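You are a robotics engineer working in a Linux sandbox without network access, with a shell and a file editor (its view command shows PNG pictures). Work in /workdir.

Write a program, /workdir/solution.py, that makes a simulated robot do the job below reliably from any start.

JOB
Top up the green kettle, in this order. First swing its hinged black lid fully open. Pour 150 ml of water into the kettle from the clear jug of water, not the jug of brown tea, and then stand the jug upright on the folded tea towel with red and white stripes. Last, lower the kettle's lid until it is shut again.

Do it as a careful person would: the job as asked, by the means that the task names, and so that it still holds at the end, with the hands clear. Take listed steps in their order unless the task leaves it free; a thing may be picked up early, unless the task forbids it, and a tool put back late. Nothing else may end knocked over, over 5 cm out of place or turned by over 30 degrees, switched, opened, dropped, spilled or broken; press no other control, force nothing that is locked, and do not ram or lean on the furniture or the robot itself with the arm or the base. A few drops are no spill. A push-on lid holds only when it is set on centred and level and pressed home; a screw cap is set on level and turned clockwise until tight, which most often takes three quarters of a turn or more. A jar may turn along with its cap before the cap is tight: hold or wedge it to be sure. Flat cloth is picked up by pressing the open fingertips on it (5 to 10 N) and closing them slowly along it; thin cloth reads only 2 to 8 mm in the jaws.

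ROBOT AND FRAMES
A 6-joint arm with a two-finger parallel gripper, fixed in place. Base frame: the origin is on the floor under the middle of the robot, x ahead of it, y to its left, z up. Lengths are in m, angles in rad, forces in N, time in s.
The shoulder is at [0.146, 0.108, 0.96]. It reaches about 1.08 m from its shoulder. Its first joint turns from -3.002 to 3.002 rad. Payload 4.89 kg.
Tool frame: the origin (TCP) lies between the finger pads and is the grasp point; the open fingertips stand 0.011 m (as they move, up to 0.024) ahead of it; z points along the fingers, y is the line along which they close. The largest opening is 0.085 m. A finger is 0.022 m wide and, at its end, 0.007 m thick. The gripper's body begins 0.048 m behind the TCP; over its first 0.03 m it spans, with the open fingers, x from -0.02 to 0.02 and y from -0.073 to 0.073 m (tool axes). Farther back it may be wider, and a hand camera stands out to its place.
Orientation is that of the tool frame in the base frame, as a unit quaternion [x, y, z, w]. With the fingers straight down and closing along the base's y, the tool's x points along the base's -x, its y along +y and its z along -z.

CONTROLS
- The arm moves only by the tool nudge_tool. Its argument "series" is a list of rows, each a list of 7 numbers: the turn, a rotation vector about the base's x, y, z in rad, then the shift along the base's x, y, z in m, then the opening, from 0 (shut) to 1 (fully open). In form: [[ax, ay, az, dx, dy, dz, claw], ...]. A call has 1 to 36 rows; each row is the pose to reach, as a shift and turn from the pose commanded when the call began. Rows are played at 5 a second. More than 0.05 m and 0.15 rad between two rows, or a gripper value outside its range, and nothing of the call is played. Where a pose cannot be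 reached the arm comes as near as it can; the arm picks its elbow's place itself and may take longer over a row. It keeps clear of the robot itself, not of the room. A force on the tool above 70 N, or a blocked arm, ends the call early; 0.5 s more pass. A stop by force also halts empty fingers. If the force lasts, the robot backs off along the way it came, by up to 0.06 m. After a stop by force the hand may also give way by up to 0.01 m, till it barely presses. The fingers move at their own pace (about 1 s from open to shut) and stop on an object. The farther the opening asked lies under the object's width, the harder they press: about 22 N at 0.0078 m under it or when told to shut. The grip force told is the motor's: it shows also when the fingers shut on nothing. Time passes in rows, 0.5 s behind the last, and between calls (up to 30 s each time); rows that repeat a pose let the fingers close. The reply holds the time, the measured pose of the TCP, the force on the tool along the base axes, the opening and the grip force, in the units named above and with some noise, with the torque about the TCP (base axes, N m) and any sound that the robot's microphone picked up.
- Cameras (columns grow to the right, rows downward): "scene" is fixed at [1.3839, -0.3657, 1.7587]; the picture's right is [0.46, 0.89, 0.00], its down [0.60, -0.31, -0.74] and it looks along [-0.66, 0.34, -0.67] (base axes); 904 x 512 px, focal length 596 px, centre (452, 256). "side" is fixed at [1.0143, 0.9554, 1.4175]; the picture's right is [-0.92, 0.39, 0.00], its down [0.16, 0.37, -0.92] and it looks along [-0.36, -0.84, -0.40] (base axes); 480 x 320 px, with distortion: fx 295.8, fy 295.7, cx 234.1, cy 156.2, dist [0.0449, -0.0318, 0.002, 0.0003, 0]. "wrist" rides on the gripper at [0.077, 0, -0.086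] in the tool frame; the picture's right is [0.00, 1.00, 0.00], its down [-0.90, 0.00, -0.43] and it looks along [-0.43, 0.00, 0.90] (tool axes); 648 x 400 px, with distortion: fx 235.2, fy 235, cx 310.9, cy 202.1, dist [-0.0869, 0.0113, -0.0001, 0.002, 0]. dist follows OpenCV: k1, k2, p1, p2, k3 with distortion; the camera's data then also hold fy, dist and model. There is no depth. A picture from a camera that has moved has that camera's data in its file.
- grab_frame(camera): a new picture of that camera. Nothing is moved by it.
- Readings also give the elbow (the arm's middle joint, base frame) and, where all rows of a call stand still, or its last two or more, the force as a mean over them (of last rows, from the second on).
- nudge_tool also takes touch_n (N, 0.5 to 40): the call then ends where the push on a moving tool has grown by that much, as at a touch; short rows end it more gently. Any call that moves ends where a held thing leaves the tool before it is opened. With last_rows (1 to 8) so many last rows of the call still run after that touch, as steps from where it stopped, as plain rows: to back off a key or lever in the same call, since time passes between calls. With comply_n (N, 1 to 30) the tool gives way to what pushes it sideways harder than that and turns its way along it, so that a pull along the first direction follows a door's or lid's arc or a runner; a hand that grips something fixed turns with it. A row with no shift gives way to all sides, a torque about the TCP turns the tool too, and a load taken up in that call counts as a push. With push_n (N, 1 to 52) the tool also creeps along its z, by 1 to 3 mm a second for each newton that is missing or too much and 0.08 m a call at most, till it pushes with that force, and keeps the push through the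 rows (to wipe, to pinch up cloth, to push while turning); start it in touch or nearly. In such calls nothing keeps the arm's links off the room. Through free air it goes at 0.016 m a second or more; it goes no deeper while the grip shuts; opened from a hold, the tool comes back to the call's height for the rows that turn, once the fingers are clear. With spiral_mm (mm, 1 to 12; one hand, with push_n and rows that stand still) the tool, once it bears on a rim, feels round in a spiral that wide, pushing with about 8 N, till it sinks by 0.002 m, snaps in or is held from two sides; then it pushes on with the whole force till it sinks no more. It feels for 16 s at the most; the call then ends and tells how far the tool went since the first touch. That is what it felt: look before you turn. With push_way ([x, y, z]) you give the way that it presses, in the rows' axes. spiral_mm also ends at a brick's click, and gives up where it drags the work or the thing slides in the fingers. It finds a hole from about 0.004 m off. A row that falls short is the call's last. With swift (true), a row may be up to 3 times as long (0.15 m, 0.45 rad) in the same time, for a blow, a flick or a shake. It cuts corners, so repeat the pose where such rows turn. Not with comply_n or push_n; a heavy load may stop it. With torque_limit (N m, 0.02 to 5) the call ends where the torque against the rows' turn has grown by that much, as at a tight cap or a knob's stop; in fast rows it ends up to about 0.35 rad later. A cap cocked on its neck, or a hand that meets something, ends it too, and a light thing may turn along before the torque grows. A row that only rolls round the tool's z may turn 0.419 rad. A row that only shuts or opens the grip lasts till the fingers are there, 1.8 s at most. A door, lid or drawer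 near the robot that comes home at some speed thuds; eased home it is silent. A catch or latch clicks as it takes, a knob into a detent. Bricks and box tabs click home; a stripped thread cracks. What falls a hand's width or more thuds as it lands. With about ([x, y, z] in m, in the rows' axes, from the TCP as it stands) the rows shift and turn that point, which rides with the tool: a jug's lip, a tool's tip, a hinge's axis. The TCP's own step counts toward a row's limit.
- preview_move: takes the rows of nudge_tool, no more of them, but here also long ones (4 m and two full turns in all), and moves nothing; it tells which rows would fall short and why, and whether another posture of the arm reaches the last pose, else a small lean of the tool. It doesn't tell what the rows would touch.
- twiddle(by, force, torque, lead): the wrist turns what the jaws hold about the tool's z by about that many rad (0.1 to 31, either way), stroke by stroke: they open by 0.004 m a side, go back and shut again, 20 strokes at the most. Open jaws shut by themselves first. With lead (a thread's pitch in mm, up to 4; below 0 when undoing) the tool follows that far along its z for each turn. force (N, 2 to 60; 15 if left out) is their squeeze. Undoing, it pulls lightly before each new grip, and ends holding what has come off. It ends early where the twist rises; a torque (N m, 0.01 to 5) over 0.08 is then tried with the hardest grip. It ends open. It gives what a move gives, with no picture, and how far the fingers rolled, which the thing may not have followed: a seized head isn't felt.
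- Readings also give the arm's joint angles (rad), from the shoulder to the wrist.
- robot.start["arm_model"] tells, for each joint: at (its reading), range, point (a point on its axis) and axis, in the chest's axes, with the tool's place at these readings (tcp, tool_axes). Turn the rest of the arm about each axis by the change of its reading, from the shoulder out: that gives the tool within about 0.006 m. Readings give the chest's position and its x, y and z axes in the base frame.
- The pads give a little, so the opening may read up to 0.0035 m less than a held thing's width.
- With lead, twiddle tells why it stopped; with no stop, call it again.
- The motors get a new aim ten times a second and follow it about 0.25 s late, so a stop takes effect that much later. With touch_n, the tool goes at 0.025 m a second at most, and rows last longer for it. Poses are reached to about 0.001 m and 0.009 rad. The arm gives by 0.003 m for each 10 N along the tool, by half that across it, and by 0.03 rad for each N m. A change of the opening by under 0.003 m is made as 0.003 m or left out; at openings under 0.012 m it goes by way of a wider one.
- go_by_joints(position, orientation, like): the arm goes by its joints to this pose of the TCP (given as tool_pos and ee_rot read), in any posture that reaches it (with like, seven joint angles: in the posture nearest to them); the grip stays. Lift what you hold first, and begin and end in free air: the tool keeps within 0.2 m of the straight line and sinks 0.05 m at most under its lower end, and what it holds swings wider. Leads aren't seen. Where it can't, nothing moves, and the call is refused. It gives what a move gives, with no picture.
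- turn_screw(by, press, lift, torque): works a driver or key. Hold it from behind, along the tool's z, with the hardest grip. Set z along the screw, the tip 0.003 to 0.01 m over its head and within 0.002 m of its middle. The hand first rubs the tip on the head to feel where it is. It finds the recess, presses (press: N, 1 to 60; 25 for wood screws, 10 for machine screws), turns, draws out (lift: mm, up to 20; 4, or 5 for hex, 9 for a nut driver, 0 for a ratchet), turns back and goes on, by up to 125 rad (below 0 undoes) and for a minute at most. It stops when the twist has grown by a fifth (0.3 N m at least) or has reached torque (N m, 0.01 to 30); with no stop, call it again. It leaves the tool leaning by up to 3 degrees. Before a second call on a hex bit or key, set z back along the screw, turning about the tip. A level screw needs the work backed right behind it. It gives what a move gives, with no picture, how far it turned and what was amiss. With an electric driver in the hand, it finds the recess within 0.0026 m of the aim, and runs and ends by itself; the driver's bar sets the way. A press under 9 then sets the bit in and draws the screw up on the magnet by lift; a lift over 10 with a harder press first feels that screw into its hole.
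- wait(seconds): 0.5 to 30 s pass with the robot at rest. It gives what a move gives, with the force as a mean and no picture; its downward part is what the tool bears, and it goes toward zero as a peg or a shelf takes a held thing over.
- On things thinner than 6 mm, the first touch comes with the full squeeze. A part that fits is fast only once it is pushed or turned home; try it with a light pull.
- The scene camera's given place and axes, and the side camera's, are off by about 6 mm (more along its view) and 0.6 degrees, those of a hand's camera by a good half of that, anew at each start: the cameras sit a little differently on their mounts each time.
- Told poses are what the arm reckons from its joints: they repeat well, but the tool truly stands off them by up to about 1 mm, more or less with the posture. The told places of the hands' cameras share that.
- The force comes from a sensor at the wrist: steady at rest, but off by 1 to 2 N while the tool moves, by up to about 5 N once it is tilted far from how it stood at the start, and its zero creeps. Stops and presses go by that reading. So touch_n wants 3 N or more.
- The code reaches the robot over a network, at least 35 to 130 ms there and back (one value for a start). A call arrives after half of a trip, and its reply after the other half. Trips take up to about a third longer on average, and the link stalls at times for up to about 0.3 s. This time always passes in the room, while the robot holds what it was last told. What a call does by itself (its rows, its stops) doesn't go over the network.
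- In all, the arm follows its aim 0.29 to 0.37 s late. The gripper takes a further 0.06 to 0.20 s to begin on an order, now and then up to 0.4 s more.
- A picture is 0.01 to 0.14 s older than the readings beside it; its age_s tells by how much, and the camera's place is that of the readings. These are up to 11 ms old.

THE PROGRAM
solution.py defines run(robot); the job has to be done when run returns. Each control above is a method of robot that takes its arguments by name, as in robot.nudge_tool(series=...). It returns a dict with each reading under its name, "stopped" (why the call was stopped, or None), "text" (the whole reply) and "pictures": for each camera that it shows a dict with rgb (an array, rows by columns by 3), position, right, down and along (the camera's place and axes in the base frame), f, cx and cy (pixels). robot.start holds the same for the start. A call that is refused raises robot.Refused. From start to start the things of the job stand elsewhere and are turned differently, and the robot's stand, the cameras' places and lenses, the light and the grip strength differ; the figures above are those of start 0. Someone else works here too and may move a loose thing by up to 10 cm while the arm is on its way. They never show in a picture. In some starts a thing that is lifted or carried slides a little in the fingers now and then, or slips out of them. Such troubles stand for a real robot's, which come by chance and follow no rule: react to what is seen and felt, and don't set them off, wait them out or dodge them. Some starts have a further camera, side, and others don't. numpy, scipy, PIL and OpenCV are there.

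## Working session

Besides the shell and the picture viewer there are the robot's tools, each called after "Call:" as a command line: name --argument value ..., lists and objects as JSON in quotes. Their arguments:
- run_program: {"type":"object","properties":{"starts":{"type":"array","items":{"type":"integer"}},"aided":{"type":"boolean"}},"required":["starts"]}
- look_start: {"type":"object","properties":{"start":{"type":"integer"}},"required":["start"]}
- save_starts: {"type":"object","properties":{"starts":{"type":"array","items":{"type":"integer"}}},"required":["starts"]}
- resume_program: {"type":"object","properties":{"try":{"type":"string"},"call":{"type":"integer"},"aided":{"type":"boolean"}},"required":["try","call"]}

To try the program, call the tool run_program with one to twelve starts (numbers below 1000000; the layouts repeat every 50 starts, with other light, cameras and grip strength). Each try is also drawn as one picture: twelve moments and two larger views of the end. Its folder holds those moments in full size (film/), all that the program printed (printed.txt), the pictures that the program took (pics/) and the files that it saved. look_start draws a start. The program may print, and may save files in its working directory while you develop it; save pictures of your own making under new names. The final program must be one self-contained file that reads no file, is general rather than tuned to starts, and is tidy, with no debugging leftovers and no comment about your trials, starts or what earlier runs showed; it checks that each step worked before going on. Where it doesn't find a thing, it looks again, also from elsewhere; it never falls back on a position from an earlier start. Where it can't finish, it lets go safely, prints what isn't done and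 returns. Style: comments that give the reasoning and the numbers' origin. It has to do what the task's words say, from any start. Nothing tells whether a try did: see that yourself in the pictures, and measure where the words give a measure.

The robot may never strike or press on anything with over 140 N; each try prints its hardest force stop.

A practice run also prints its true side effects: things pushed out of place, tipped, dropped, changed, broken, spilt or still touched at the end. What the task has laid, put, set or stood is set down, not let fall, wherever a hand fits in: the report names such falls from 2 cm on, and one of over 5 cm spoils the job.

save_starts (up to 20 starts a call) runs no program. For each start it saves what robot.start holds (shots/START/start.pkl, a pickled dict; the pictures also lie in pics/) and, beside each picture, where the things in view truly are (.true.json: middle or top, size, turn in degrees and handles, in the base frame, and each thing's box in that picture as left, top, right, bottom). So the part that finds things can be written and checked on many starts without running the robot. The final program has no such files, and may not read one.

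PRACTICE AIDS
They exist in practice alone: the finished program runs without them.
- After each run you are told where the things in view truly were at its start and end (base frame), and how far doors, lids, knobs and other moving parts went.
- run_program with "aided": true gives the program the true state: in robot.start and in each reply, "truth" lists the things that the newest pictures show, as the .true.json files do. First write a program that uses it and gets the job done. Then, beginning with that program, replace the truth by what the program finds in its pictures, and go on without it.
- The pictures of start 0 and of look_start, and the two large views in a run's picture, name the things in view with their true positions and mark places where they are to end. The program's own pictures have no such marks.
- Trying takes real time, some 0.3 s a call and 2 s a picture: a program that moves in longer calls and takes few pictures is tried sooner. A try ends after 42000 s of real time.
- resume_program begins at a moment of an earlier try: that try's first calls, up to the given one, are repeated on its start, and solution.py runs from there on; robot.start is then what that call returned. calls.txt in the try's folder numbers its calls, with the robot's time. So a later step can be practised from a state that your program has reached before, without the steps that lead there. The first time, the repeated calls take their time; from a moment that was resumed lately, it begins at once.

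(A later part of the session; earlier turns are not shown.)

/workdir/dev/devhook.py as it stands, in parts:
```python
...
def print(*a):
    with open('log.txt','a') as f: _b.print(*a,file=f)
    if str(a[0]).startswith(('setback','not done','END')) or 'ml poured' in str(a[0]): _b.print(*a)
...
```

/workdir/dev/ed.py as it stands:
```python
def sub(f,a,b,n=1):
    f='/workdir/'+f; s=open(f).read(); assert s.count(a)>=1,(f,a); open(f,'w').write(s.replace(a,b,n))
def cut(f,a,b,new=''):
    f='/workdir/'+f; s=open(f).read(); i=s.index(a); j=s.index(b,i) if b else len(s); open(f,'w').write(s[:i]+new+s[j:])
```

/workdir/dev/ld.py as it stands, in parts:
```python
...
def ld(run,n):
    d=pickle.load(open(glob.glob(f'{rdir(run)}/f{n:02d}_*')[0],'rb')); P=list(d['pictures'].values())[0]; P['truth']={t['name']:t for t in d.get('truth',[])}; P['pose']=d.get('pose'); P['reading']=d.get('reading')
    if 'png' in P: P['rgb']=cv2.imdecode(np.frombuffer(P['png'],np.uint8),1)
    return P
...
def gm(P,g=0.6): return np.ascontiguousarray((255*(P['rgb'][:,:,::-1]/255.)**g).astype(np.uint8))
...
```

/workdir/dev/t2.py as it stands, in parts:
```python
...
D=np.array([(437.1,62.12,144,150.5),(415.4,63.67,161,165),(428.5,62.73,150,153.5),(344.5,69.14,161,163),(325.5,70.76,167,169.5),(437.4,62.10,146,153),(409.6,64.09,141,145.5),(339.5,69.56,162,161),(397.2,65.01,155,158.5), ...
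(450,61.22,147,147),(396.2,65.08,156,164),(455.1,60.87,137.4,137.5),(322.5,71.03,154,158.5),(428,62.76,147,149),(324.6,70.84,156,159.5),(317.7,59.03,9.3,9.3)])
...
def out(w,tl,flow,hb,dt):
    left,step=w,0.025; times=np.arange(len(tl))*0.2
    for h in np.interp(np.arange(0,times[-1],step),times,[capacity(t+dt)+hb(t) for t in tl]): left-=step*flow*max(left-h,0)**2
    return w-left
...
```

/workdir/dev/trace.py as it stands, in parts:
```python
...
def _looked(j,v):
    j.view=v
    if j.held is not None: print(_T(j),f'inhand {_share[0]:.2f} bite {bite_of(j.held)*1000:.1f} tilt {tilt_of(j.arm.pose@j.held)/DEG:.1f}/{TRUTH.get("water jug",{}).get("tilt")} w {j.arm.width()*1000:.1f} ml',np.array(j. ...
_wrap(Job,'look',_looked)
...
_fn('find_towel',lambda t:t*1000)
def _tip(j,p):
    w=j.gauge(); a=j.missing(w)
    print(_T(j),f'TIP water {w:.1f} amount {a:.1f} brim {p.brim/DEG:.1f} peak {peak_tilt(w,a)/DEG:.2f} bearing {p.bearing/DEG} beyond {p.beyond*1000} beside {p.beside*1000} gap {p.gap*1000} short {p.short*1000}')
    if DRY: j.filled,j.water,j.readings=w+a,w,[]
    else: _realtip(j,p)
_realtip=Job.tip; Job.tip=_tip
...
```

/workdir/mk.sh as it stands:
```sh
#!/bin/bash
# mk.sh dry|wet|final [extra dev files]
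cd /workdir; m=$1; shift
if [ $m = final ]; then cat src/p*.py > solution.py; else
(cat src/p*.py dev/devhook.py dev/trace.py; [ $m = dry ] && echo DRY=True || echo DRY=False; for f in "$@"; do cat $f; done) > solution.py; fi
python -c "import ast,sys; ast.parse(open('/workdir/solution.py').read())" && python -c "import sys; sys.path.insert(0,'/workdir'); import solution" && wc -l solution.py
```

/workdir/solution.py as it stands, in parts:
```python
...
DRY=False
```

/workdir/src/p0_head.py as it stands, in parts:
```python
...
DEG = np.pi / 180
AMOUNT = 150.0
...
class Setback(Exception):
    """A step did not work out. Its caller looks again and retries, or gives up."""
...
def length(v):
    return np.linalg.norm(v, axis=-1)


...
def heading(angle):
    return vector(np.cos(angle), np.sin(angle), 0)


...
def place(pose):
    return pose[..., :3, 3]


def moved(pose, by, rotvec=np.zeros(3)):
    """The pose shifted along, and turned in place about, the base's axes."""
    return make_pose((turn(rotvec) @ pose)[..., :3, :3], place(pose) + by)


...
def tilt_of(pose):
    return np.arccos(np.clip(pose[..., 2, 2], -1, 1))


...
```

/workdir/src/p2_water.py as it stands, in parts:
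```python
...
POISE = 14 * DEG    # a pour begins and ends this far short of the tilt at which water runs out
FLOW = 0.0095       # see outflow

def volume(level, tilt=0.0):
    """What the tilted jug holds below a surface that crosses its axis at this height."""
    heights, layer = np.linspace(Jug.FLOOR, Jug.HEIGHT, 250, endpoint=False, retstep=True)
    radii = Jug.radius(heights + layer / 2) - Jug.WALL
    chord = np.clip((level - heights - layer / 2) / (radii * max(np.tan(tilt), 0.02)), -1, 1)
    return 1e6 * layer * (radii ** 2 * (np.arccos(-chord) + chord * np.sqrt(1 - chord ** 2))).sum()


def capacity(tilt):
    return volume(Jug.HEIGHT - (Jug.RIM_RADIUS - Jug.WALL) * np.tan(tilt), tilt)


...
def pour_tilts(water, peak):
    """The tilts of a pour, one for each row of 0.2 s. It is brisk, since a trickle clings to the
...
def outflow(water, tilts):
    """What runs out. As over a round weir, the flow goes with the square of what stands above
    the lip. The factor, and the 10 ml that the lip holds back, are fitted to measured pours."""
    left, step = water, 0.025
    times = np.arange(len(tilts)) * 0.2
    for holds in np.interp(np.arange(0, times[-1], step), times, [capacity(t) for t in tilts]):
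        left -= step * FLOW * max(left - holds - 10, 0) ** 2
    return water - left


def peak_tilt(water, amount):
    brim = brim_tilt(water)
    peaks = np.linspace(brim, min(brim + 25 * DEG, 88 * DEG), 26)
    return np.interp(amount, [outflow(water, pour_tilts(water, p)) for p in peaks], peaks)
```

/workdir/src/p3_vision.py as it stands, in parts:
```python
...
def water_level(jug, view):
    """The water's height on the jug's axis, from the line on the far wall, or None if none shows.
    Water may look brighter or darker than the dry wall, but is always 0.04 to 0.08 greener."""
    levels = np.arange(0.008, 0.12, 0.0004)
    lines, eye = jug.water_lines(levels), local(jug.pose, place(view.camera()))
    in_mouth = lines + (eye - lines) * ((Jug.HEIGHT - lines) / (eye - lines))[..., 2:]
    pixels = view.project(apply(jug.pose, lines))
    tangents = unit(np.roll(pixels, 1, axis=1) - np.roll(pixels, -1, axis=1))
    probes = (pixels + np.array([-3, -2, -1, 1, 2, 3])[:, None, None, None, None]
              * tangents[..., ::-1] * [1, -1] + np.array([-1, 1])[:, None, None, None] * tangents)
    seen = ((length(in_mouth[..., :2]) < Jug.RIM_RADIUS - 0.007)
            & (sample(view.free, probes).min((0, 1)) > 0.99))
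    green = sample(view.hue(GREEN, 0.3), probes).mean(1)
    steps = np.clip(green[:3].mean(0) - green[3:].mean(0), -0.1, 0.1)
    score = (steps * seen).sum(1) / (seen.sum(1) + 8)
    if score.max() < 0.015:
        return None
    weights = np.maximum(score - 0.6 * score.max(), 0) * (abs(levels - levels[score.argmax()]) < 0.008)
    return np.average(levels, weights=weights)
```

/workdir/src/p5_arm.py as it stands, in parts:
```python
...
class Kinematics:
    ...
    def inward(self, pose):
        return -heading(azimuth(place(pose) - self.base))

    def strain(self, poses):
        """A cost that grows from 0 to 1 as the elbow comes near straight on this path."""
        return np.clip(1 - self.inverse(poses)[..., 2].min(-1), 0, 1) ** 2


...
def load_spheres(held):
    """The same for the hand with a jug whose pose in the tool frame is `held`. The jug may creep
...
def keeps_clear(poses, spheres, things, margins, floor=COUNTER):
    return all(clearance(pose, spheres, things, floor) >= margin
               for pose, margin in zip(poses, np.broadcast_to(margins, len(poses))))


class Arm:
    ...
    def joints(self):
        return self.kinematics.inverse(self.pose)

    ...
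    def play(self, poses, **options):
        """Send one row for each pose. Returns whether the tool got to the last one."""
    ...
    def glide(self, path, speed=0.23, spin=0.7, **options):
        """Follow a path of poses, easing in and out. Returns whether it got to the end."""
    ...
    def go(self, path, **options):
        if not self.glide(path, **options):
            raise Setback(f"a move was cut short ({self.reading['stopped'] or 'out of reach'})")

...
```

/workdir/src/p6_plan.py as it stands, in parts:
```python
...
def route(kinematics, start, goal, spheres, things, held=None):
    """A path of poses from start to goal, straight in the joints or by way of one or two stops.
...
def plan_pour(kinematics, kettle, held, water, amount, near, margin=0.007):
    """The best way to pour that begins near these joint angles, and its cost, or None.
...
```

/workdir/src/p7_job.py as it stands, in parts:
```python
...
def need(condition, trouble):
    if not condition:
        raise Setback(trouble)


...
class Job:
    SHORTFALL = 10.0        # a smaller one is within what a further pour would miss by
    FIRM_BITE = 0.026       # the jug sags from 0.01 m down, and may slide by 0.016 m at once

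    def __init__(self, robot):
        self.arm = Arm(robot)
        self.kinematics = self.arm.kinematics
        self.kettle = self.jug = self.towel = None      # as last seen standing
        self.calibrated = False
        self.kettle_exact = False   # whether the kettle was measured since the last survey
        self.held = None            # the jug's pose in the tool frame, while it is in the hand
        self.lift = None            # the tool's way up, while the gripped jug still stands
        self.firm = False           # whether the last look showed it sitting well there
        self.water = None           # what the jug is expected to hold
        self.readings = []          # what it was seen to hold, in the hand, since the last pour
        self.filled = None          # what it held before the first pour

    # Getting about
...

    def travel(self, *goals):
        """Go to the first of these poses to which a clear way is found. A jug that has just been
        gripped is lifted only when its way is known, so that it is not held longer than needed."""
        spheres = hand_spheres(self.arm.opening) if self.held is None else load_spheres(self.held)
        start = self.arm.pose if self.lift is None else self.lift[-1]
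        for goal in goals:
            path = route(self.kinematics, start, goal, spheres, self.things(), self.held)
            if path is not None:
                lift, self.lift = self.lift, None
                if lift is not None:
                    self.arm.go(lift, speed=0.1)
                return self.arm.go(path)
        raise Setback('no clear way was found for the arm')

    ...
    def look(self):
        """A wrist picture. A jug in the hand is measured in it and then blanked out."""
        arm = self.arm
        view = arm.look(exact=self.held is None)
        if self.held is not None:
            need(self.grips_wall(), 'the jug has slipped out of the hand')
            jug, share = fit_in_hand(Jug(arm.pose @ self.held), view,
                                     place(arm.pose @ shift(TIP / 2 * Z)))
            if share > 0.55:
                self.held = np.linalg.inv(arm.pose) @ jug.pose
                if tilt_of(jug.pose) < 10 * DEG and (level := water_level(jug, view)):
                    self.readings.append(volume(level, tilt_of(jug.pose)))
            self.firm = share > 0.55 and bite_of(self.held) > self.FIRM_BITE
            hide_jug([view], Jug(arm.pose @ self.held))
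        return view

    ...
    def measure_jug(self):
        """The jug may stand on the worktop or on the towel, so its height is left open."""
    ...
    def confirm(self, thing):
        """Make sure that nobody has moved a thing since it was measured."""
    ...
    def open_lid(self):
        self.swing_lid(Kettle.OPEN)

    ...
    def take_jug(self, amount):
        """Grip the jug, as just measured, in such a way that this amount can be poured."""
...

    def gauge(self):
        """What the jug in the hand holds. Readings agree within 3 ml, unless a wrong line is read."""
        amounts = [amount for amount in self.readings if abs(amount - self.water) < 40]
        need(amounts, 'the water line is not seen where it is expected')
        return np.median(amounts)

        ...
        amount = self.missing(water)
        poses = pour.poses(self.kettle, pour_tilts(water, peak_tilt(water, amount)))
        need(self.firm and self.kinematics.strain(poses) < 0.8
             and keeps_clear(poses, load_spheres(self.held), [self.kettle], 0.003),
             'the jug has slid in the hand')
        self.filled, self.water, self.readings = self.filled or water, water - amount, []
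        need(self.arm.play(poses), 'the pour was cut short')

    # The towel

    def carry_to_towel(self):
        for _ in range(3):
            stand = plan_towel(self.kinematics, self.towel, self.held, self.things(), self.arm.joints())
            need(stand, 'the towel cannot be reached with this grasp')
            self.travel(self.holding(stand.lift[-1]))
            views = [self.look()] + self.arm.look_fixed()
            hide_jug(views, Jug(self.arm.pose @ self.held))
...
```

```bash
cd /workdir && cp -r src src_bak_024 && cd dev && cat >> t2.py <<'E'
for name,f,x0 in [('interp',lambda x,w,t:out(w,t,x[0]/1e3,lambda t:np.interp(t/DEG,[45,70],[35,0]),0),[9.5])]:
    r=least_squares(lambda x:[f(x,w,t)-k for w,t,k in zip(D[:,0],T,y)],x0,diff_step=1e-3); print(name,r.x,r.fun.std(),-r.fun.round())
E
python t2.py | tail -1; cat > e1.py <<'E'
from ed import *
sub('src/p2_water.py','FLOW = 0.0095       # see outflow','FLOW = 0.0105       # see outflow')
sub('src/p2_water.py','''the lip. The factor, and the 10 ml that the lip holds back, are fitted to measured pours."""
    left, step = water, 0.025
    times = np.arange(len(tilts)) * 0.2
    for holds in np.interp(np.arange(0, times[-1], step), times, [capacity(t) for t in tilts]):
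        left -= step * FLOW * max(left - holds - 10, 0) ** 2
''','''the lip. The factor, and what the lip holds back at each tilt, are calibrated against the
    water line, to about 5 ml a pour."""
    left, step = water, 0.025
    times = np.arange(len(tilts)) * 0.2
    retained = np.interp(tilts / DEG, [45, 70], [35, 0]) + [capacity(tilt) for tilt in tilts]
    for holds in np.interp(np.arange(0, times[-1], step), times, retained):
        left -= step * FLOW * max(left - holds, 0) ** 2
''')
sub('src/p3_vision.py','''    steps = np.clip(green[:3].mean(0) - green[3:].mean(0), -0.1, 0.1)
    score = (steps * seen).sum(1) / (seen.sum(1) + 8)
''','''    wet, dry = green[:3].mean(0), green[3:].mean(0)
    seen &= dry < 0.1       # the kettle, seen through the wall, has 0.15
    score = (np.clip(wet - dry, -0.1, 0.1) * seen).sum(1) / (seen.sum(1) + 8)
''')
sub('src/p3_vision.py','is always 0.04 to 0.08 greener','is always 0.04 to 0.12 greener')
f='src/p7_job.py'
sub(f,'''        self.water = None           # what the jug is expected to hold
        self.readings = []          # what it was seen to hold, in the hand, since the last pour
        self.filled = None          # what it held before the first pour
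''','''        self.water_seen = None      # how much water the last look showed in it
        self.filled = None          # what it held before the first pour
''')
sub(f,'''            if share > 0.55:
                self.held = np.linalg.inv(arm.pose) @ jug.pose
                if tilt_of(jug.pose) < 10 * DEG and (level := water_level(jug, view)):
                    self.readings.append(volume(level, tilt_of(jug.pose)))
''','''            self.water_seen = None
            if share > 0.55:
                self.held = np.linalg.inv(arm.pose) @ jug.pose
                if tilt_of(jug.pose) < 10 * DEG and (level := water_level(jug, view)):
                    self.water_seen = volume(level, tilt_of(jug.pose))
''')
sub(f,'''    def travel(self, *goals):''','''    def aloft(self):
        return self.arm.pose if self.lift is None else self.lift[-1]

    def travel(self, *goals):''')
sub(f,'''        start = self.arm.pose if self.lift is None else self.lift[-1]
''','')
sub(f,'route(self.kinematics, start, goal,','route(self.kinematics, self.aloft(), goal,')
cut(f,'    def gauge(self):','    # The towel','''    def gauge(self, expected):
        """What the jug in the hand holds by the last look. Something green behind the jug can feign
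        a water line, so an unexpected reading counts only once it is borne out from elsewhere."""
        amounts = [expected]
        for count in range(4):
            if count:
                pose = self.aloft()
                self.travel(*(moved(pose, back * self.kinematics.inward(pose) + up * Z)
                              for back, up in [(0.04, 0.02), (0.02, 0.04), (0.04, 0)]))
                self.look()
            if self.water_seen:
                if min(abs(self.water_seen - amount) for amount in amounts) < self.SHORTFALL:
                    return self.water_seen
                amounts.append(self.water_seen)
        raise Setback('the water line cannot be made out')

    def missing(self, water):
        return AMOUNT - (self.filled - water if self.filled else 0)

    def pour(self):
        if not self.kettle_exact:
            self.open_lid()
        self.measure_jug()
        water = volume(self.jug.state)
        self.take_jug(max(self.missing(water), self.SHORTFALL))
        # The camera sits still toward the gripped jug, so its errors cancel between readings.
        water = self.gauge(water)
        for _ in range(3):
            if self.missing(water) > self.SHORTFALL:
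                self.pour_once(water)
                self.look()
                water = self.gauge(self.filled - AMOUNT)
        need(self.missing(water) <= self.SHORTFALL, 'too little water has run out')
        print(f'{self.filled - water:.0f} ml poured')

    def pour_once(self, water):
        # Too little can be topped up, but too much cannot be taken back, so the aim is a bit low.
        arm, amount = self.arm, 0.99 * self.missing(water)
        plan = plan_pour(self.kinematics, self.kettle, self.held, water, amount, arm.joints())
        need(plan, 'the kettle cannot be poured into with this grasp')
        self.travel(plan[0].approach(self.kettle)[0])
        self.confirm(self.kettle)
        need(self.firm, 'the jug has slid in the hand')
        approach = replace(plan[0], held=self.held).approach(self.kettle)
        try:
            arm.go(approach, speed=0.15, spin=0.5)
            # The jug's weight now turns it the other way in the jaws, so it is measured again.
            self.confirm(self.kettle)
            self.tip(replace(plan[0], held=self.held), water, amount)
        finally:
            reached = length(place(approach) - place(arm.pose)).argmin()
            arm.glide(approach[reached::-1], speed=0.15, spin=0.5)

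    def tip(self, pour, water, amount):
        poses = pour.poses(self.kettle, pour_tilts(water, peak_tilt(water, amount)))
        need(self.firm and self.kinematics.strain(poses) < 0.8
             and keeps_clear(poses, load_spheres(self.held), [self.kettle], 0.003),
             'the jug has slid in the hand')
        self.filled = self.filled or water
        need(self.arm.play(poses), 'the pour was cut short')

''')
sub(f,'SHORTFALL = 10.0 ','SHORTFALL = 9.0  ')
f='dev/trace.py'
sub(f,"np.array(j.readings[-1:])","j.water_seen and round(j.water_seen,1)")
sub(f,'''def _tip(j,p):
    w=j.gauge(); a=j.missing(w)
''','''def _tip(j,p,w,a):
''')
sub(f,"if DRY: j.filled,j.water,j.readings=w+a,w,[]","if DRY: j.filled=w+150")
sub(f,"_realtip(j,p)","_realtip(j,p,w,a)")
E
python e1.py; cd ..; ./mk.sh wet; python - <<'E'
import pickle
d=pickle.load(open('/workdir/shots/3/start.pkl','rb')); print([k for k in d])
E
```

```text
interp [10.0007] 5.514747205883297 [ -3.  11.   1.   2.   7.  -1. -10.   1.   2.   7.  -3.   5.  -2.   6. -11.  -5.  -3.  -3.  -0.]
1651 solution.py
['stopped', 'text', 'time', 'tool_pos', 'ee_rot', 'contact_force', 'ft_torque', 'grip_width', 'finger_force', 'joint angles', 'elbow', 'chest position', 'chest axes', 'pictures', 'arm_model']
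```

```bash
cd /workdir && sed -i 's/^FLOW = 0.0105       #/FLOW = 0.01         #/' src/p2_water.py && cat > dev/faults.py <<'E'
# ---- development only: a wrong belief stands in for a moved thing
_done=set(); _rng=None
def _once(k):
    if k in _done: return False
    _done.add(k); return True
def _off(j,k,d):
    global _rng
    _rng=_rng or np.random.default_rng(int(j.arm.robot.start['pictures']['wrist']['rgb'].sum()))
    v=d*heading(_rng.uniform(0,6.28)); print('setback (injected)',k,v*1000); return v
def _mv(j,k,th,d): return replace(th,pose=moved(th.pose,_off(j,k,d),Z*_rng.uniform(-.3,.3)))
_mk=Job.measure_kettle
def _mk2(j):
    if _once('A1'): j.kettle=_mv(j,'A1',j.kettle,0.09)
    _mk(j)
    if _once('A2'): j.kettle=_mv(j,'A2',j.kettle,_rng.uniform(.02,.07))
Job.measure_kettle=_mk2
_mj=Job.measure_jug
def _mj2(j):
    if _once('B1'): j.jug=_mv(j,'B1',j.jug,0.09)
    r=_mj(j)
    if _once('B2'): j.jug=_mv(j,'B2',j.jug,_rng.uniform(.015,.08))
    return r
Job.measure_jug=_mj2
_ct=Job.carry_to_towel
def _ct2(j):
    if _once('C'): j.towel=j.towel+_off(j,'C',0.08)
    return _ct(j)
Job.carry_to_towel=_ct2
E
./mk.sh wet dev/faults.py
```

```text
1679 solution.py
```

Call:
run_program --starts '[50,52,55,58]'

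```text
start 50: the program ran to its end; ended at 343 s after 192 calls; force stops 0; side effects: none; picture: runs/025_start50/film.png
truly, at the start (base frame, m): kettle lid middle [0.805, -0.376, 1.071], turned to -0.0 degrees (shut 0.0, open 95.0); water jug middle [0.88, 0.2, 0.935], turned -38.0 degrees; kettle middle [0.788, -0.355, 0.967], turned 129.0 degrees; folded tea towel middle [0.814, 0.425, 0.878], turned 149.0 degrees
truly, at the end (base frame, m): kettle lid middle [0.804, -0.376, 1.071], turned to -0.0 degrees (shut 0.0, open 95.0); water jug middle [0.817, 0.408, 0.952], turned -81.0 degrees; kettle middle [0.788, -0.355, 0.967], turned 128.0 degrees; folded tea towel middle [0.815, 0.425, 0.878], turned 149.0 degrees
truly, parts that move: kettle lid turns from 0 (shut) to 95 (open) degrees: -0 at the start, -0 to 95 on the way, -0 at the end; kettle hundred degree key slides from 0 (shut) to 3 (open) mm: -0 at the start, -0 to -0 on the way, -0 at the end; kettle eighty five degree key slides from 0 (shut) to 3 (open) mm: -0 at the start, -0 to -0 on the way, -0 at the end; kettle forty five degree key slides from 0 (shut) to 3 (open) mm: -0 at the start, -0 to -0 on the way, -0 at the end; peninsula top drawer slides from 0 (shut) to 450 (open) mm: 0 at the start, 0 to 0 on the way, 0 at the end
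setback (injected) A1 [-79.98 -41.26   0.  ]
setback: the kettle is not where it was seen
setback (injected) A2 [28.41 54.31  0.  ]
setback: the kettle is not where it was measured
setback (injected) B1 [-78.5  -44.01   0.  ]
setback: the jug is not where it was seen
setback (injected) B2 [-27.49 -41.56   0.  ]
setback: the jug is not where it was measured
144 ml poured
setback (injected) C [-11.84 -79.12   0.  ]
END sim 342.7 real 1181

start 52: the program ran to its end; ended at 377 s after 214 calls; force stops 0; side effects: none; picture: runs/025_start52/film.png
truly, at the start (base frame, m): kettle lid middle [0.877, -0.025, 1.071], turned to -0.0 degrees (shut 0.0, open 95.0); water jug middle [0.898, 0.161, 0.935], turned 19.0 degrees; kettle middle [0.85, -0.025, 0.967], turned -179.0 degrees; folded tea towel middle [0.891, 0.365, 0.878], turned 19.0 degrees
truly, at the end (base frame, m): kettle lid middle [0.876, -0.026, 1.071], turned to -0.0 degrees (shut 0.0, open 95.0); water jug middle [0.871, 0.378, 0.952], turned 103.0 degrees; kettle middle [0.849, -0.026, 0.967], turned -179.0 degrees; folded tea towel middle [0.891, 0.365, 0.878], turned 19.0 degrees
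truly, parts that move: kettle lid turns from 0 (shut) to 95 (open) degrees: -0 at the start, -0 to 95 on the way, -0 at the end
setback (injected) A1 [-53.15  72.63   0.  ]
setback: the kettle is not where it was seen
setback (injected) A2 [64.21 -2.39  0.  ]
setback: the kettle is not where it was measured
setback (injected) B1 [-17.29  88.32   0.  ]
setback: the jug is not where it was seen
setback (injected) B2 [-18.01  41.07   0.  ]
setback: the jug is not where it was measured
145 ml poured
setback (injected) C [72.34 34.16  0.  ]
setback: the towel cannot be reached with this grasp
END sim 377.5 real 1253

start 55: the program ran to its end; ended at 376 s after 217 calls; force stops 0; side effects: none; picture: runs/025_start55/film.png
truly, at the start (base frame, m): kettle lid middle [0.713, -0.142, 1.071], turned to -0.0 degrees (shut 0.0, open 95.0); water jug middle [0.822, 0.083, 0.935], turned 59.0 degrees; kettle middle [0.738, -0.152, 0.967], turned -22.0 degrees; folded tea towel middle [0.823, 0.486, 0.878], turned 170.0 degrees
truly, at the end (base frame, m): kettle lid middle [0.712, -0.141, 1.071], turned to -0.0 degrees (shut 0.0, open 95.0); water jug middle [0.794, 0.49, 0.952], turned 164.0 degrees; kettle middle [0.738, -0.151, 0.967], turned -20.0 degrees; folded tea towel middle [0.823, 0.486, 0.878], turned 171.0 degrees
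truly, parts that move: kettle lid turns from 0 (shut) to 95 (open) degrees: -0 at the start, -0 to 95 on the way, -0 at the end; kettle forty five degree key slides from 0 (shut) to 3 (open) mm: -0 at the start, -0 to -0 on the way, -0 at the end; kettle eighty five degree key slides from 0 (shut) to 3 (open) mm: -0 at the start, -0 to -0 on the way, -0 at the end
setback (injected) A1 [87.04 22.89  0.  ]
setback: the kettle is not where it was seen
setback (injected) A2 [-24.79  22.18   0.  ]
setback: the kettle is not where it was measured
setback (injected) B1 [-35.89  82.54   0.  ]
setback: the jug is not where it was seen
setback (injected) B2 [19.33 44.07  0.  ]
setback: the jug is not where it was measured
151 ml poured
setback (injected) C [-47.72 -64.21   0.  ]
END sim 376.0 real 1200

start 58: the program ran to its end; ended at 385 s after 216 calls; force stops 0; side effects: none; picture: runs/025_start58/film.png
truly, at the start (base frame, m): kettle lid middle [0.729, -0.131, 1.071], turned to -0.0 degrees (shut 0.0, open 95.0); water jug middle [0.759, 0.036, 0.935], turned 140.0 degrees; kettle middle [0.756, -0.132, 0.967], turned -1.0 degrees; folded tea towel middle [0.731, 0.275, 0.878], turned 31.0 degrees
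truly, at the end (base frame, m): kettle lid middle [0.73, -0.131, 1.071], turned to 0.0 degrees (shut 0.0, open 95.0); water jug middle [0.714, 0.276, 0.952], turned 180.0 degrees; kettle middle [0.757, -0.131, 0.967], turned 0.0 degrees; folded tea towel middle [0.732, 0.275, 0.878], turned 31.0 degrees
truly, parts that move: kettle lid turns from 0 (shut) to 95 (open) degrees: -0 at the start, -0 to 95 on the way, 0 at the end; kettle hundred degree key slides from 0 (shut) to 3 (open) mm: -0 at the start, -0 to -0 on the way, -0 at the end; kettle forty five degree key slides from 0 (shut) to 3 (open) mm: -0 at the start, -0 to -0 on the way, -0 at the end; peninsula top drawer slides from 0 (shut) to 450 (open) mm: 0 at the start, 0 to 0 on the way, 0 at the end
setback (injected) A1 [ 83.59 -33.36   0.  ]
setback: the kettle is not where it was seen
setback (injected) A2 [-30.53  62.23   0.  ]
setback: the kettle is not where it was measured
setback (injected) B1 [38.31 81.44  0.  ]
setback: the jug is not where it was seen
setback (injected) B2 [26.37 25.66  0.  ]
setback: the jug is not where it was measured
148 ml poured
setback (injected) C [ 7.31 79.66  0.  ]
END sim 385.2 real 1264
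```

```bash
cd /workdir; cat dev/pl2.py; ls dev; for s in 50 52 55 58; do echo "=== $s"; grep -E "inhand|TIP|poured|plan_grasp|confirm|towel" runs/025_start$s/log.txt | cut -c1-130 | grep -v locate | tail -14; done
```

```text
from pl1 import *
def level(w): return brentq(lambda l: volume(l)-w,0.01,0.125)
def jugseq(arm,k,j,tw,w):
    t=time.time(); k=replace(k,state=95*DEG); K=arm.kinematics; g=plan_grasp(K,replace(j,state=level(w)),k,tw,150)
    if g is None: return f'{w} FAIL {time.time()-t:.1f}s'
    t=time.time()-t
    held=g.held; lift=g.lift@np.linalg.inv(held); near=K.inverse(lift[-1]); p,c=plan_pour(K,k,held,w,150,near); put=plan_towel(K,tw,held,[k],near); tl=np.linalg.inv(held)
    s0=p.approach(k)[0]; t1=time.time(); r1=route(K,lift[-1],s0,load_spheres(held),[k],held); t2=time.time(); put=plan_towel(K,tw,held,[k],K.inverse(s0)); r2=route(K,s0,put.lift[-1]@tl,load_spheres(held),[k],held); t2=time.time()-t2
    dur=lambda P: 'FAIL' if P is None else '%.1f'%np.maximum(length(np.diff(place(P),axis=0))/.23,length(turn_between(P[:-1],P[1:]))/.7).sum()
    PP=p.poses(k,pour_tilts(w,peak_tilt(w,150)))
    rng=np.random.default_rng(0); ok=''
    for i in range(0,6,2):
        h=shift([0,0,0.003*i])@turn(rng.normal(size=3)*DEG)@held
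        q=plan_pour(K,k,h,w,150,near); ok+=('x' if q is None else '.' if q[0].beyond[0]>0 and q[0].beside[0]==0 else 'b' if q[0].beyond[0]<0 else 's')+('' if plan_towel(K,tw,h,[k],near) else 'T')
    return f"{w} bite {bite_of(held)*1000:.0f} ar {azimuth(place(tl))/DEG:.0f} lean {np.arccos(-tl[2,2])/DEG:.0f} brg {p.bearing[0]/DEG:.0f} bey {p.beyond[0]*1000:.0f} side {p.beside[0]*1000:.0f} gap {p.gap[0]*1000:.0f} c {c:.2f} off {length(place(put.lift[0])-tw)*1000:.0f} rt {dur(r1)}+{dur(r2)}({t2:.1f}) e{K.inverse(PP)[:,2].min():.2f} cl{clearance(PP,load_spheres(held),[k]).min()*1000:.0f} {ok}"
if __name__=='__main__':
  print([ (w,round(level(w)*1000)) for w in (320,400,450,480)])
  for s in [int(a) for a in sys.argv[1:] if a.isdigit()] or range(20):
    arm,k,j,tw=layout(s)
    print(s,' | '.join(jugseq(arm,k,j,tw,w) for w in (320,460)),flush=True)
ba.pkl
ba.py
base.py
c1.py
c2.py
devhook.py
e1.py
e2.py
e3.py
e4.py
e5.py
e6.py
e7.py
ed.py
f1.py
f2.py
f3.py
faults.py
h1.py
h2.py
j2.pkl
ld.py
m1.py
pl1.py
pl2.py
pl3.py
pl4.py
s1.py
s2.py
t1.py
t2.py
t3.py
t4.py
t5.py
trace.py
tv.py
u1.py
u2.py
w1.py
w2.py
w3.py
wl.pkl
x_catch.py
x_weigh.py
=== 50
[240s f49] confirm Kettle 0.73/117 1.5 mm
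[240s f49] TIP water 410.4 amount 148.5 brim 49.0 peak 63.72 bearing [80.] beyond [6.] beside [8.] gap [14.] short [-21.65 -12.5  
[249s f50] inhand 0.85 bite 48.9 tilt 0.1/None w 6.5 ml 512.4
[251s f51] inhand 0.86 bite 48.5 tilt 0.3/None w 6.5 ml 479.7
[253s f52] inhand 0.76 bite 48.4 tilt 0.1/None w 6.5 ml 266.1
144 ml poured
[259s f53] inhand 0.91 bite 48.3 tilt 0.6/None w 6.5 ml 260.2
  find_towel 0.1s [814. 428. 887.]
[262s f56] inhand 0.91 bite 47.9 tilt 0.5/None w 6.5 ml 258.6
  find_towel 0.1s [813.33 427.33 887.  ]
  find_towel 0.1s [816. 424. 887.]
done: standing the jug on the towel
[304s f63] confirm Kettle 0.75/274 1.6 mm
[308s f64] confirm Kettle 0.74/265 1.7 mm
=== 52
145 ml poured
setback: the towel cannot be reached with this grasp
  find_towel 0.1s [886. 362. 887.]
  find_towel 0.1s [886.67 363.33 887.  ]
  plan_grasp 0.1s around 100 lean 4 bite 52
[292s f59] confirm Jug 0.98/163 0.2 mm
[297s f60] confirm Jug 0.91/117 0.5 mm
[299s f61] inhand 0.83 bite 52.2 tilt 0.1/None w 5.1 ml 227.9
[305s f62] inhand 0.84 bite 52.4 tilt 0.6/None w 5.1 ml 215.7
  find_towel 0.1s [892. 364. 887.]
  find_towel 0.1s [892. 364. 887.]
done: standing the jug on the towel
[342s f69] confirm Kettle 0.74/272 0.8 mm
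[347s f70] confirm Kettle 0.74/267 0.7 mm
=== 55
[257s f53] confirm Kettle 0.79/85 1.0 mm
[257s f53] TIP water 385.9 amount 148.5 brim 51.0 peak 65.35 bearing [245.] beyond [6.] beside [0.] gap [14.] short [ 0. 25.  0.]
[266s f54] inhand 0.89 bite 51.2 tilt 0.1/None w 5.9 ml 235.2
151 ml poured
[271s f55] inhand 0.80 bite 50.4 tilt 0.4/None w 5.2 ml 229.0
  find_towel 0.1s [823.56 491.33 887.  ]
[273s f58] inhand 0.83 bite 50.7 tilt 0.4/None w 5.2 ml 227.5
  find_towel 0.1s [821.33 484.67 887.  ]
  find_towel 0.1s [822. 486. 887.]
done: standing the jug on the towel
[313s f65] confirm Kettle 0.66/123 1.4 mm
[317s f66] confirm Kettle 0.82/58 1.0 mm
[343s f69] confirm Kettle 0.78/245 0.6 mm
[348s f70] confirm Kettle 0.76/238 0.6 mm
=== 58
[267s f53] confirm Kettle 0.79/79 0.6 mm
[267s f53] TIP water 408.9 amount 148.5 brim 49.1 peak 63.82 bearing [265.] beyond [6.] beside [0.] gap [14.] short [-12.5   21.65
[276s f54] inhand 0.81 bite 49.0 tilt 0.1/None w 6.4 ml 260.8
148 ml poured
[279s f55] inhand 0.86 bite 48.8 tilt 0.2/None w 6.4 ml 260.8
  find_towel 0.1s [735.2 276.4 887. ]
[281s f58] inhand 0.76 bite 48.6 tilt 0.4/None w 6.4 ml 253.7
  find_towel 0.1s [732. 277. 887.]
  find_towel 0.1s [733.33 275.33 887.  ]
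done: standing the jug on the towel
[321s f65] confirm Kettle 0.73/115 0.8 mm
[325s f66] confirm Kettle 0.84/47 0.4 mm
[353s f69] confirm Kettle 0.82/264 0.5 mm
[358s f70] confirm Kettle 0.81/247 0.3 mm
```

View /workdir/runs/025_start52/film.png

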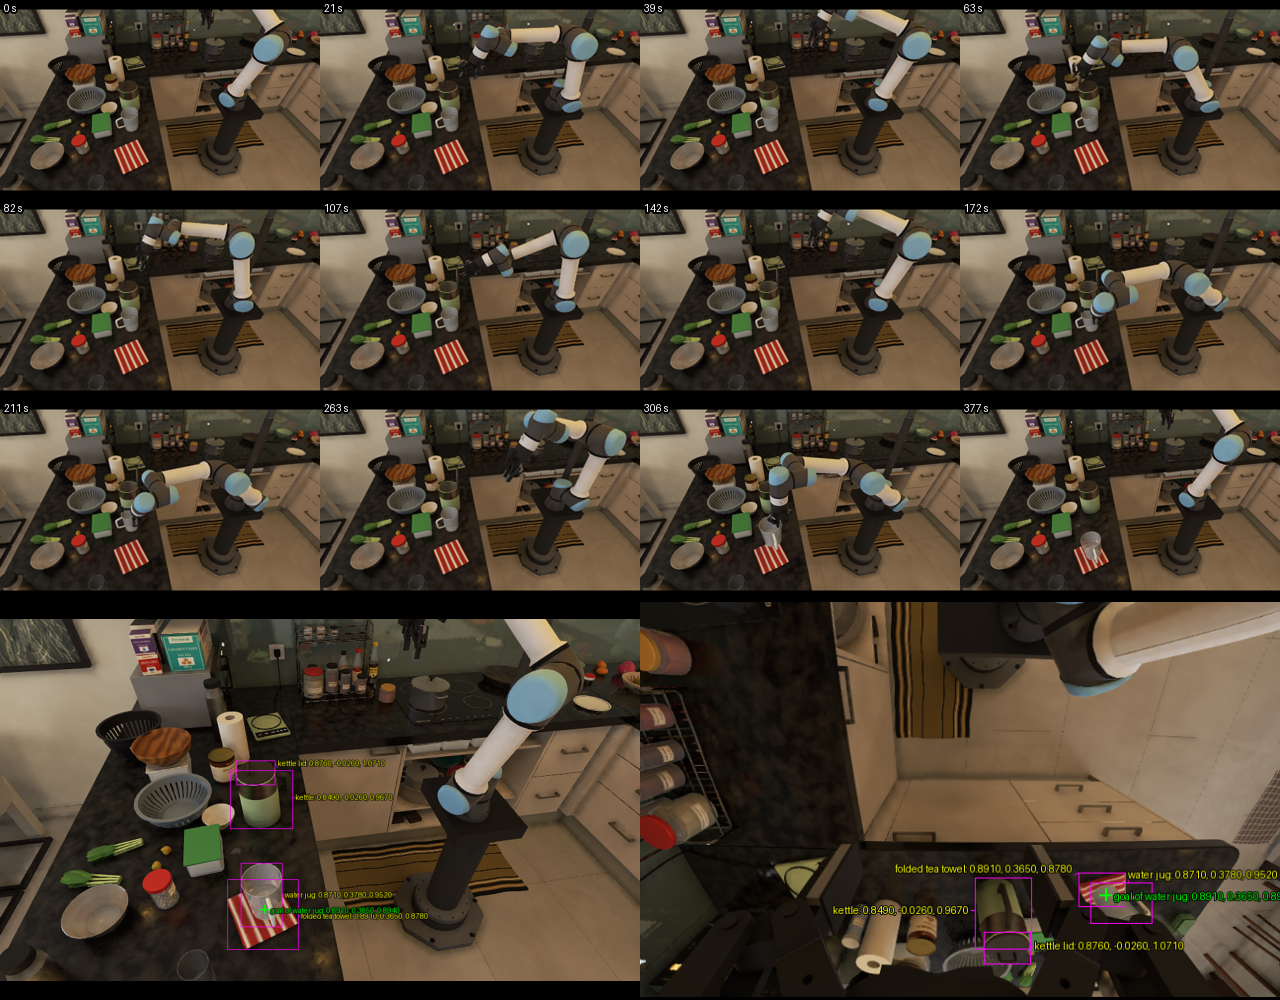

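```bash
cd /workdir/dev && cat > t1.py <<'E'
from tv import *
ims=[]
for s,n in [(50,48),(50,50),(50,51),(50,52)]:
    P=ld((25,s),n); ims.append(gm(P,0.8))
cv2.imwrite('/workdir/v/a.png',np.vstack([np.hstack(ims[:2]),np.hstack(ims[2:4])]))
E
python t1.py; grep -E "inhand|measure Jug" ../runs/025_start50/log.txt | cut -c1-200; cat pl1.py pl3.py pl4.py
```

```text
[170s f35] measure Jug at [863.01 212.04 869.96] yaw -38.1 tilt 0.3 sup ['0.92/203', '0.88/240'] mount [-0.53  0.6   2.96  4.14  0.08 -1.66] [415, 417]
[212s f44] measure Jug at [863.08 212.07 870.17] yaw -38.1 tilt 0.3 sup ['0.93/203', '0.88/240'] mount [-0.53  0.6   2.96  4.14  0.08 -1.66] [415, 420]
[227s f47] inhand 0.92 bite 48.8 tilt 0.1/None w 6.5 ml 410.4
[237s f48] inhand 0.84 bite 48.9 tilt 1.3/None w 6.5 ml 516.8
[240s f49] inhand 0.92 bite 47.9 tilt 34.0/None w 6.5 ml None
[249s f50] inhand 0.85 bite 48.9 tilt 0.1/None w 6.5 ml 512.4
[251s f51] inhand 0.86 bite 48.5 tilt 0.3/None w 6.5 ml 479.7
[253s f52] inhand 0.76 bite 48.4 tilt 0.1/None w 6.5 ml 266.1
[259s f53] inhand 0.91 bite 48.3 tilt 0.6/None w 6.5 ml 260.2
[262s f56] inhand 0.91 bite 47.9 tilt 0.5/None w 6.5 ml 258.6
[281s f60] measure Jug at [814.41 427.88 886.31] yaw -81.0 tilt 0.2 sup ['0.86/221', '0.83/246'] mount [-0.53  0.6   2.96  4.14  0.08 -1.66] [266, 261]
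from tv import *
import time
np.set_printoptions(precision=2)
def layout(s):
    d=pickle.load(open(f'/workdir/shots/{s}/start.pkl','rb')); arm=Arm(types.SimpleNamespace(start=d)); T=shot(s,'scene')['truth']
    return arm,tket(T),tjug(T),np.array(T['folded tea towel']['centre'])+.009*Z
def lidseq(arm,k,j,target):
    o=[]
    for n in range(3):
        t=time.time(); st=lid_stroke(arm,k,[j],target)
        if st is None: o.append('FAIL'); break
        z=local(k.pose,st.poses[[2,-3],:3,2]+place(k.pose))
        o.append(f"{'hold' if st.opening else 'push'}>{st.angles[-1]/DEG:.0f}(el{np.arcsin(-z[:,2])/DEG} e{arm.kinematics.inverse(st.poses)[:,2].min():.2f} {time.time()-t:.1f}s)"); k=replace(k,state=st.angles[-1])
        if st.angles[-1]==target: break
    return ' '.join(o)
def jugseq(arm,k,j,tw,w):
    t=time.time(); k=replace(k,state=95*DEG); g=plan_grasp(arm,j,k,tw,w,150)
    if g is None: return f'{w} FAIL {time.time()-t:.1f}s'
    K=arm.kinematics; held,lift,ex=g; p,c=plan_pour(K,k,held,w,150,K.inverse(lift[-1])); put=plan_towel(K,tw,held,[k],K.inverse(lift[-1])); tl=np.linalg.inv(held)
    s0=p.approach(k)[0]; r1=route(K,lift[-1],s0,load_spheres(held),[k],held); r2=route(K,lift[-1],put[0][-1],load_spheres(held),[k],held)
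    return f"{w} around {azimuth(place(tl))/DEG:.0f} lean {np.arccos(-tl[2,2])/DEG:.0f} bearing {p.bearing[0]/DEG:.0f} bey {p.beyond[0]:.3f} side {p.beside[0]} start {p.start} up {p.short[2]} h {p.haste} c {c:.2f} off {length(place(put[0][0]@held)-tw):.3f} routes {'FAIL' if r1 is None else len(r1)} {'FAIL' if r2 is None else len(r2)} {time.time()-t:.1f}s"
if __name__=='__main__':
  for s in [int(a) for a in sys.argv[1:] if a.isdigit()] or range(20):
    arm,k,j,tw=layout(s); b=arm.kinematics.base
    print(s,f'rk {length((place(k.pose)-b)[:2]):.2f} rel yaw {wrap(azimuth(k.pose[:3,0])-azimuth(place(k.pose)-b))/DEG:.0f} rj {length((place(j.pose)-b)[:2]):.2f} rt {length((tw-b)[:2]):.2f}')
    if 'lid' in sys.argv: print('   ',lidseq(arm,k,j,97*DEG),'|',lidseq(arm,replace(k,state=95*DEG),Jug(shift(tw)),-1.5*DEG))
    for w in (320,480): print('   ',jugseq(arm,k,j,tw,w))
from pl2 import *
for s in [int(a) for a in sys.argv[1:]]:
    arm,k,j,tw=layout(s); K=arm.kinematics; k=replace(k,state=95*DEG); w=320; b=K.base
    print(s,f'kettle {place(k.pose)} rk {length((place(k.pose)-b)[:2]):.2f} az {azimuth(place(k.pose)-b)/DEG:.0f} yaw {azimuth(k.pose[:3,0])/DEG:.0f} rj {length((place(j.pose)-b)[:2]):.2f} jaz {azimuth(place(j.pose)-b)/DEG:.0f} jyaw {azimuth(j.pose[:3,0])/DEG:.0f} rt {length((tw-b)[:2]):.2f}')
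    for mirror in (1,-1):
      for lean in (-16,0,16,30):
        o=[]
        for around in (40,70,100,125,-40,-70,-100,-125):
            g=wall_grasp(around*DEG,mirror,lean*DEG,0.048); held=np.linalg.inv(g); near=K.inverse(j.pose@g)
            pick=plan_stand(K,j.pose[None],np.zeros(1),held,[k]); put=plan_towel(K,tw,held,[k],near)
            brim=brim_tilt(w); tilts=np.linspace(brim-Pour.EARLY,peak_tilt(w,150)+3*DEG,3); br=np.arange(0,360,5)[:,None]*DEG
            paths=Pour(held,brim,br,0.006+0*br,0*br).poses(k,tilts); ok=K.follows(paths)
            c=clearance(paths[ok],load_spheres(held),[k]).min(-1) if ok.any() else np.array([-1])
            o.append(f"{around}:{'P' if pick else '-'}{'T' if put else '-'}{c.max()*1000:.0f}@{br[ok][c.argmax(),0]/DEG if ok.any() else 0:.0f}")
        print('  ',mirror,lean,' '.join(o),''.join('#' if x else '.' for x in ok[::2]))
from pl2 import *
def parts(k,points):
    offsets = points - place(k.pose)
    corner = np.maximum(box_gap(offsets, (0.09, -0.5, 0), (0.5, 0.03, 0.2)), 0.13 - length(offsets[..., :2]))
    p = local(k.pose, points); on_lid = local(k.lid_frame(), p) + k.HINGE[0] * X
    return dict(corner=corner,body=cylinder_gap(p,k.radius(p[...,2]),0,k.HEIGHT),lid=cylinder_gap(on_lid,k.LID_RADIUS,k.LID_UNDER,k.LID_TOP),spout=length(p-[-0.075,0,0.19])-0.012)
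for s,g,brs in [(10,(70,1,0),range(120,200,10)),(2,(70,1,0),range(220,280,10))]:
    arm,k,j,tw=layout(s); K=arm.kinematics; k=replace(k,state=95*DEG); w=320
    held=np.linalg.inv(wall_grasp(g[0]*DEG,g[1],g[2]*DEG,0.048)); sp=load_spheres(held); nh=len(hand_spheres(0.006))
    brim=brim_tilt(w); tilts=np.linspace(brim-Pour.EARLY,peak_tilt(w,150)+3*DEG,3)
    for b in brs:
        P=Pour(held,brim,b*DEG,0.006,0).poses(k,tilts); d=parts(k,apply(P,sp[:,:3]))
        print(s,b,K.follows(P),' '.join(f"{n}: jug {((v-sp[:,3])[:,:-nh].min(1)*1000).round()} hand {(v-sp[:,3])[:,-nh:].min()*1000:.0f}" for n,v in d.items()))
```

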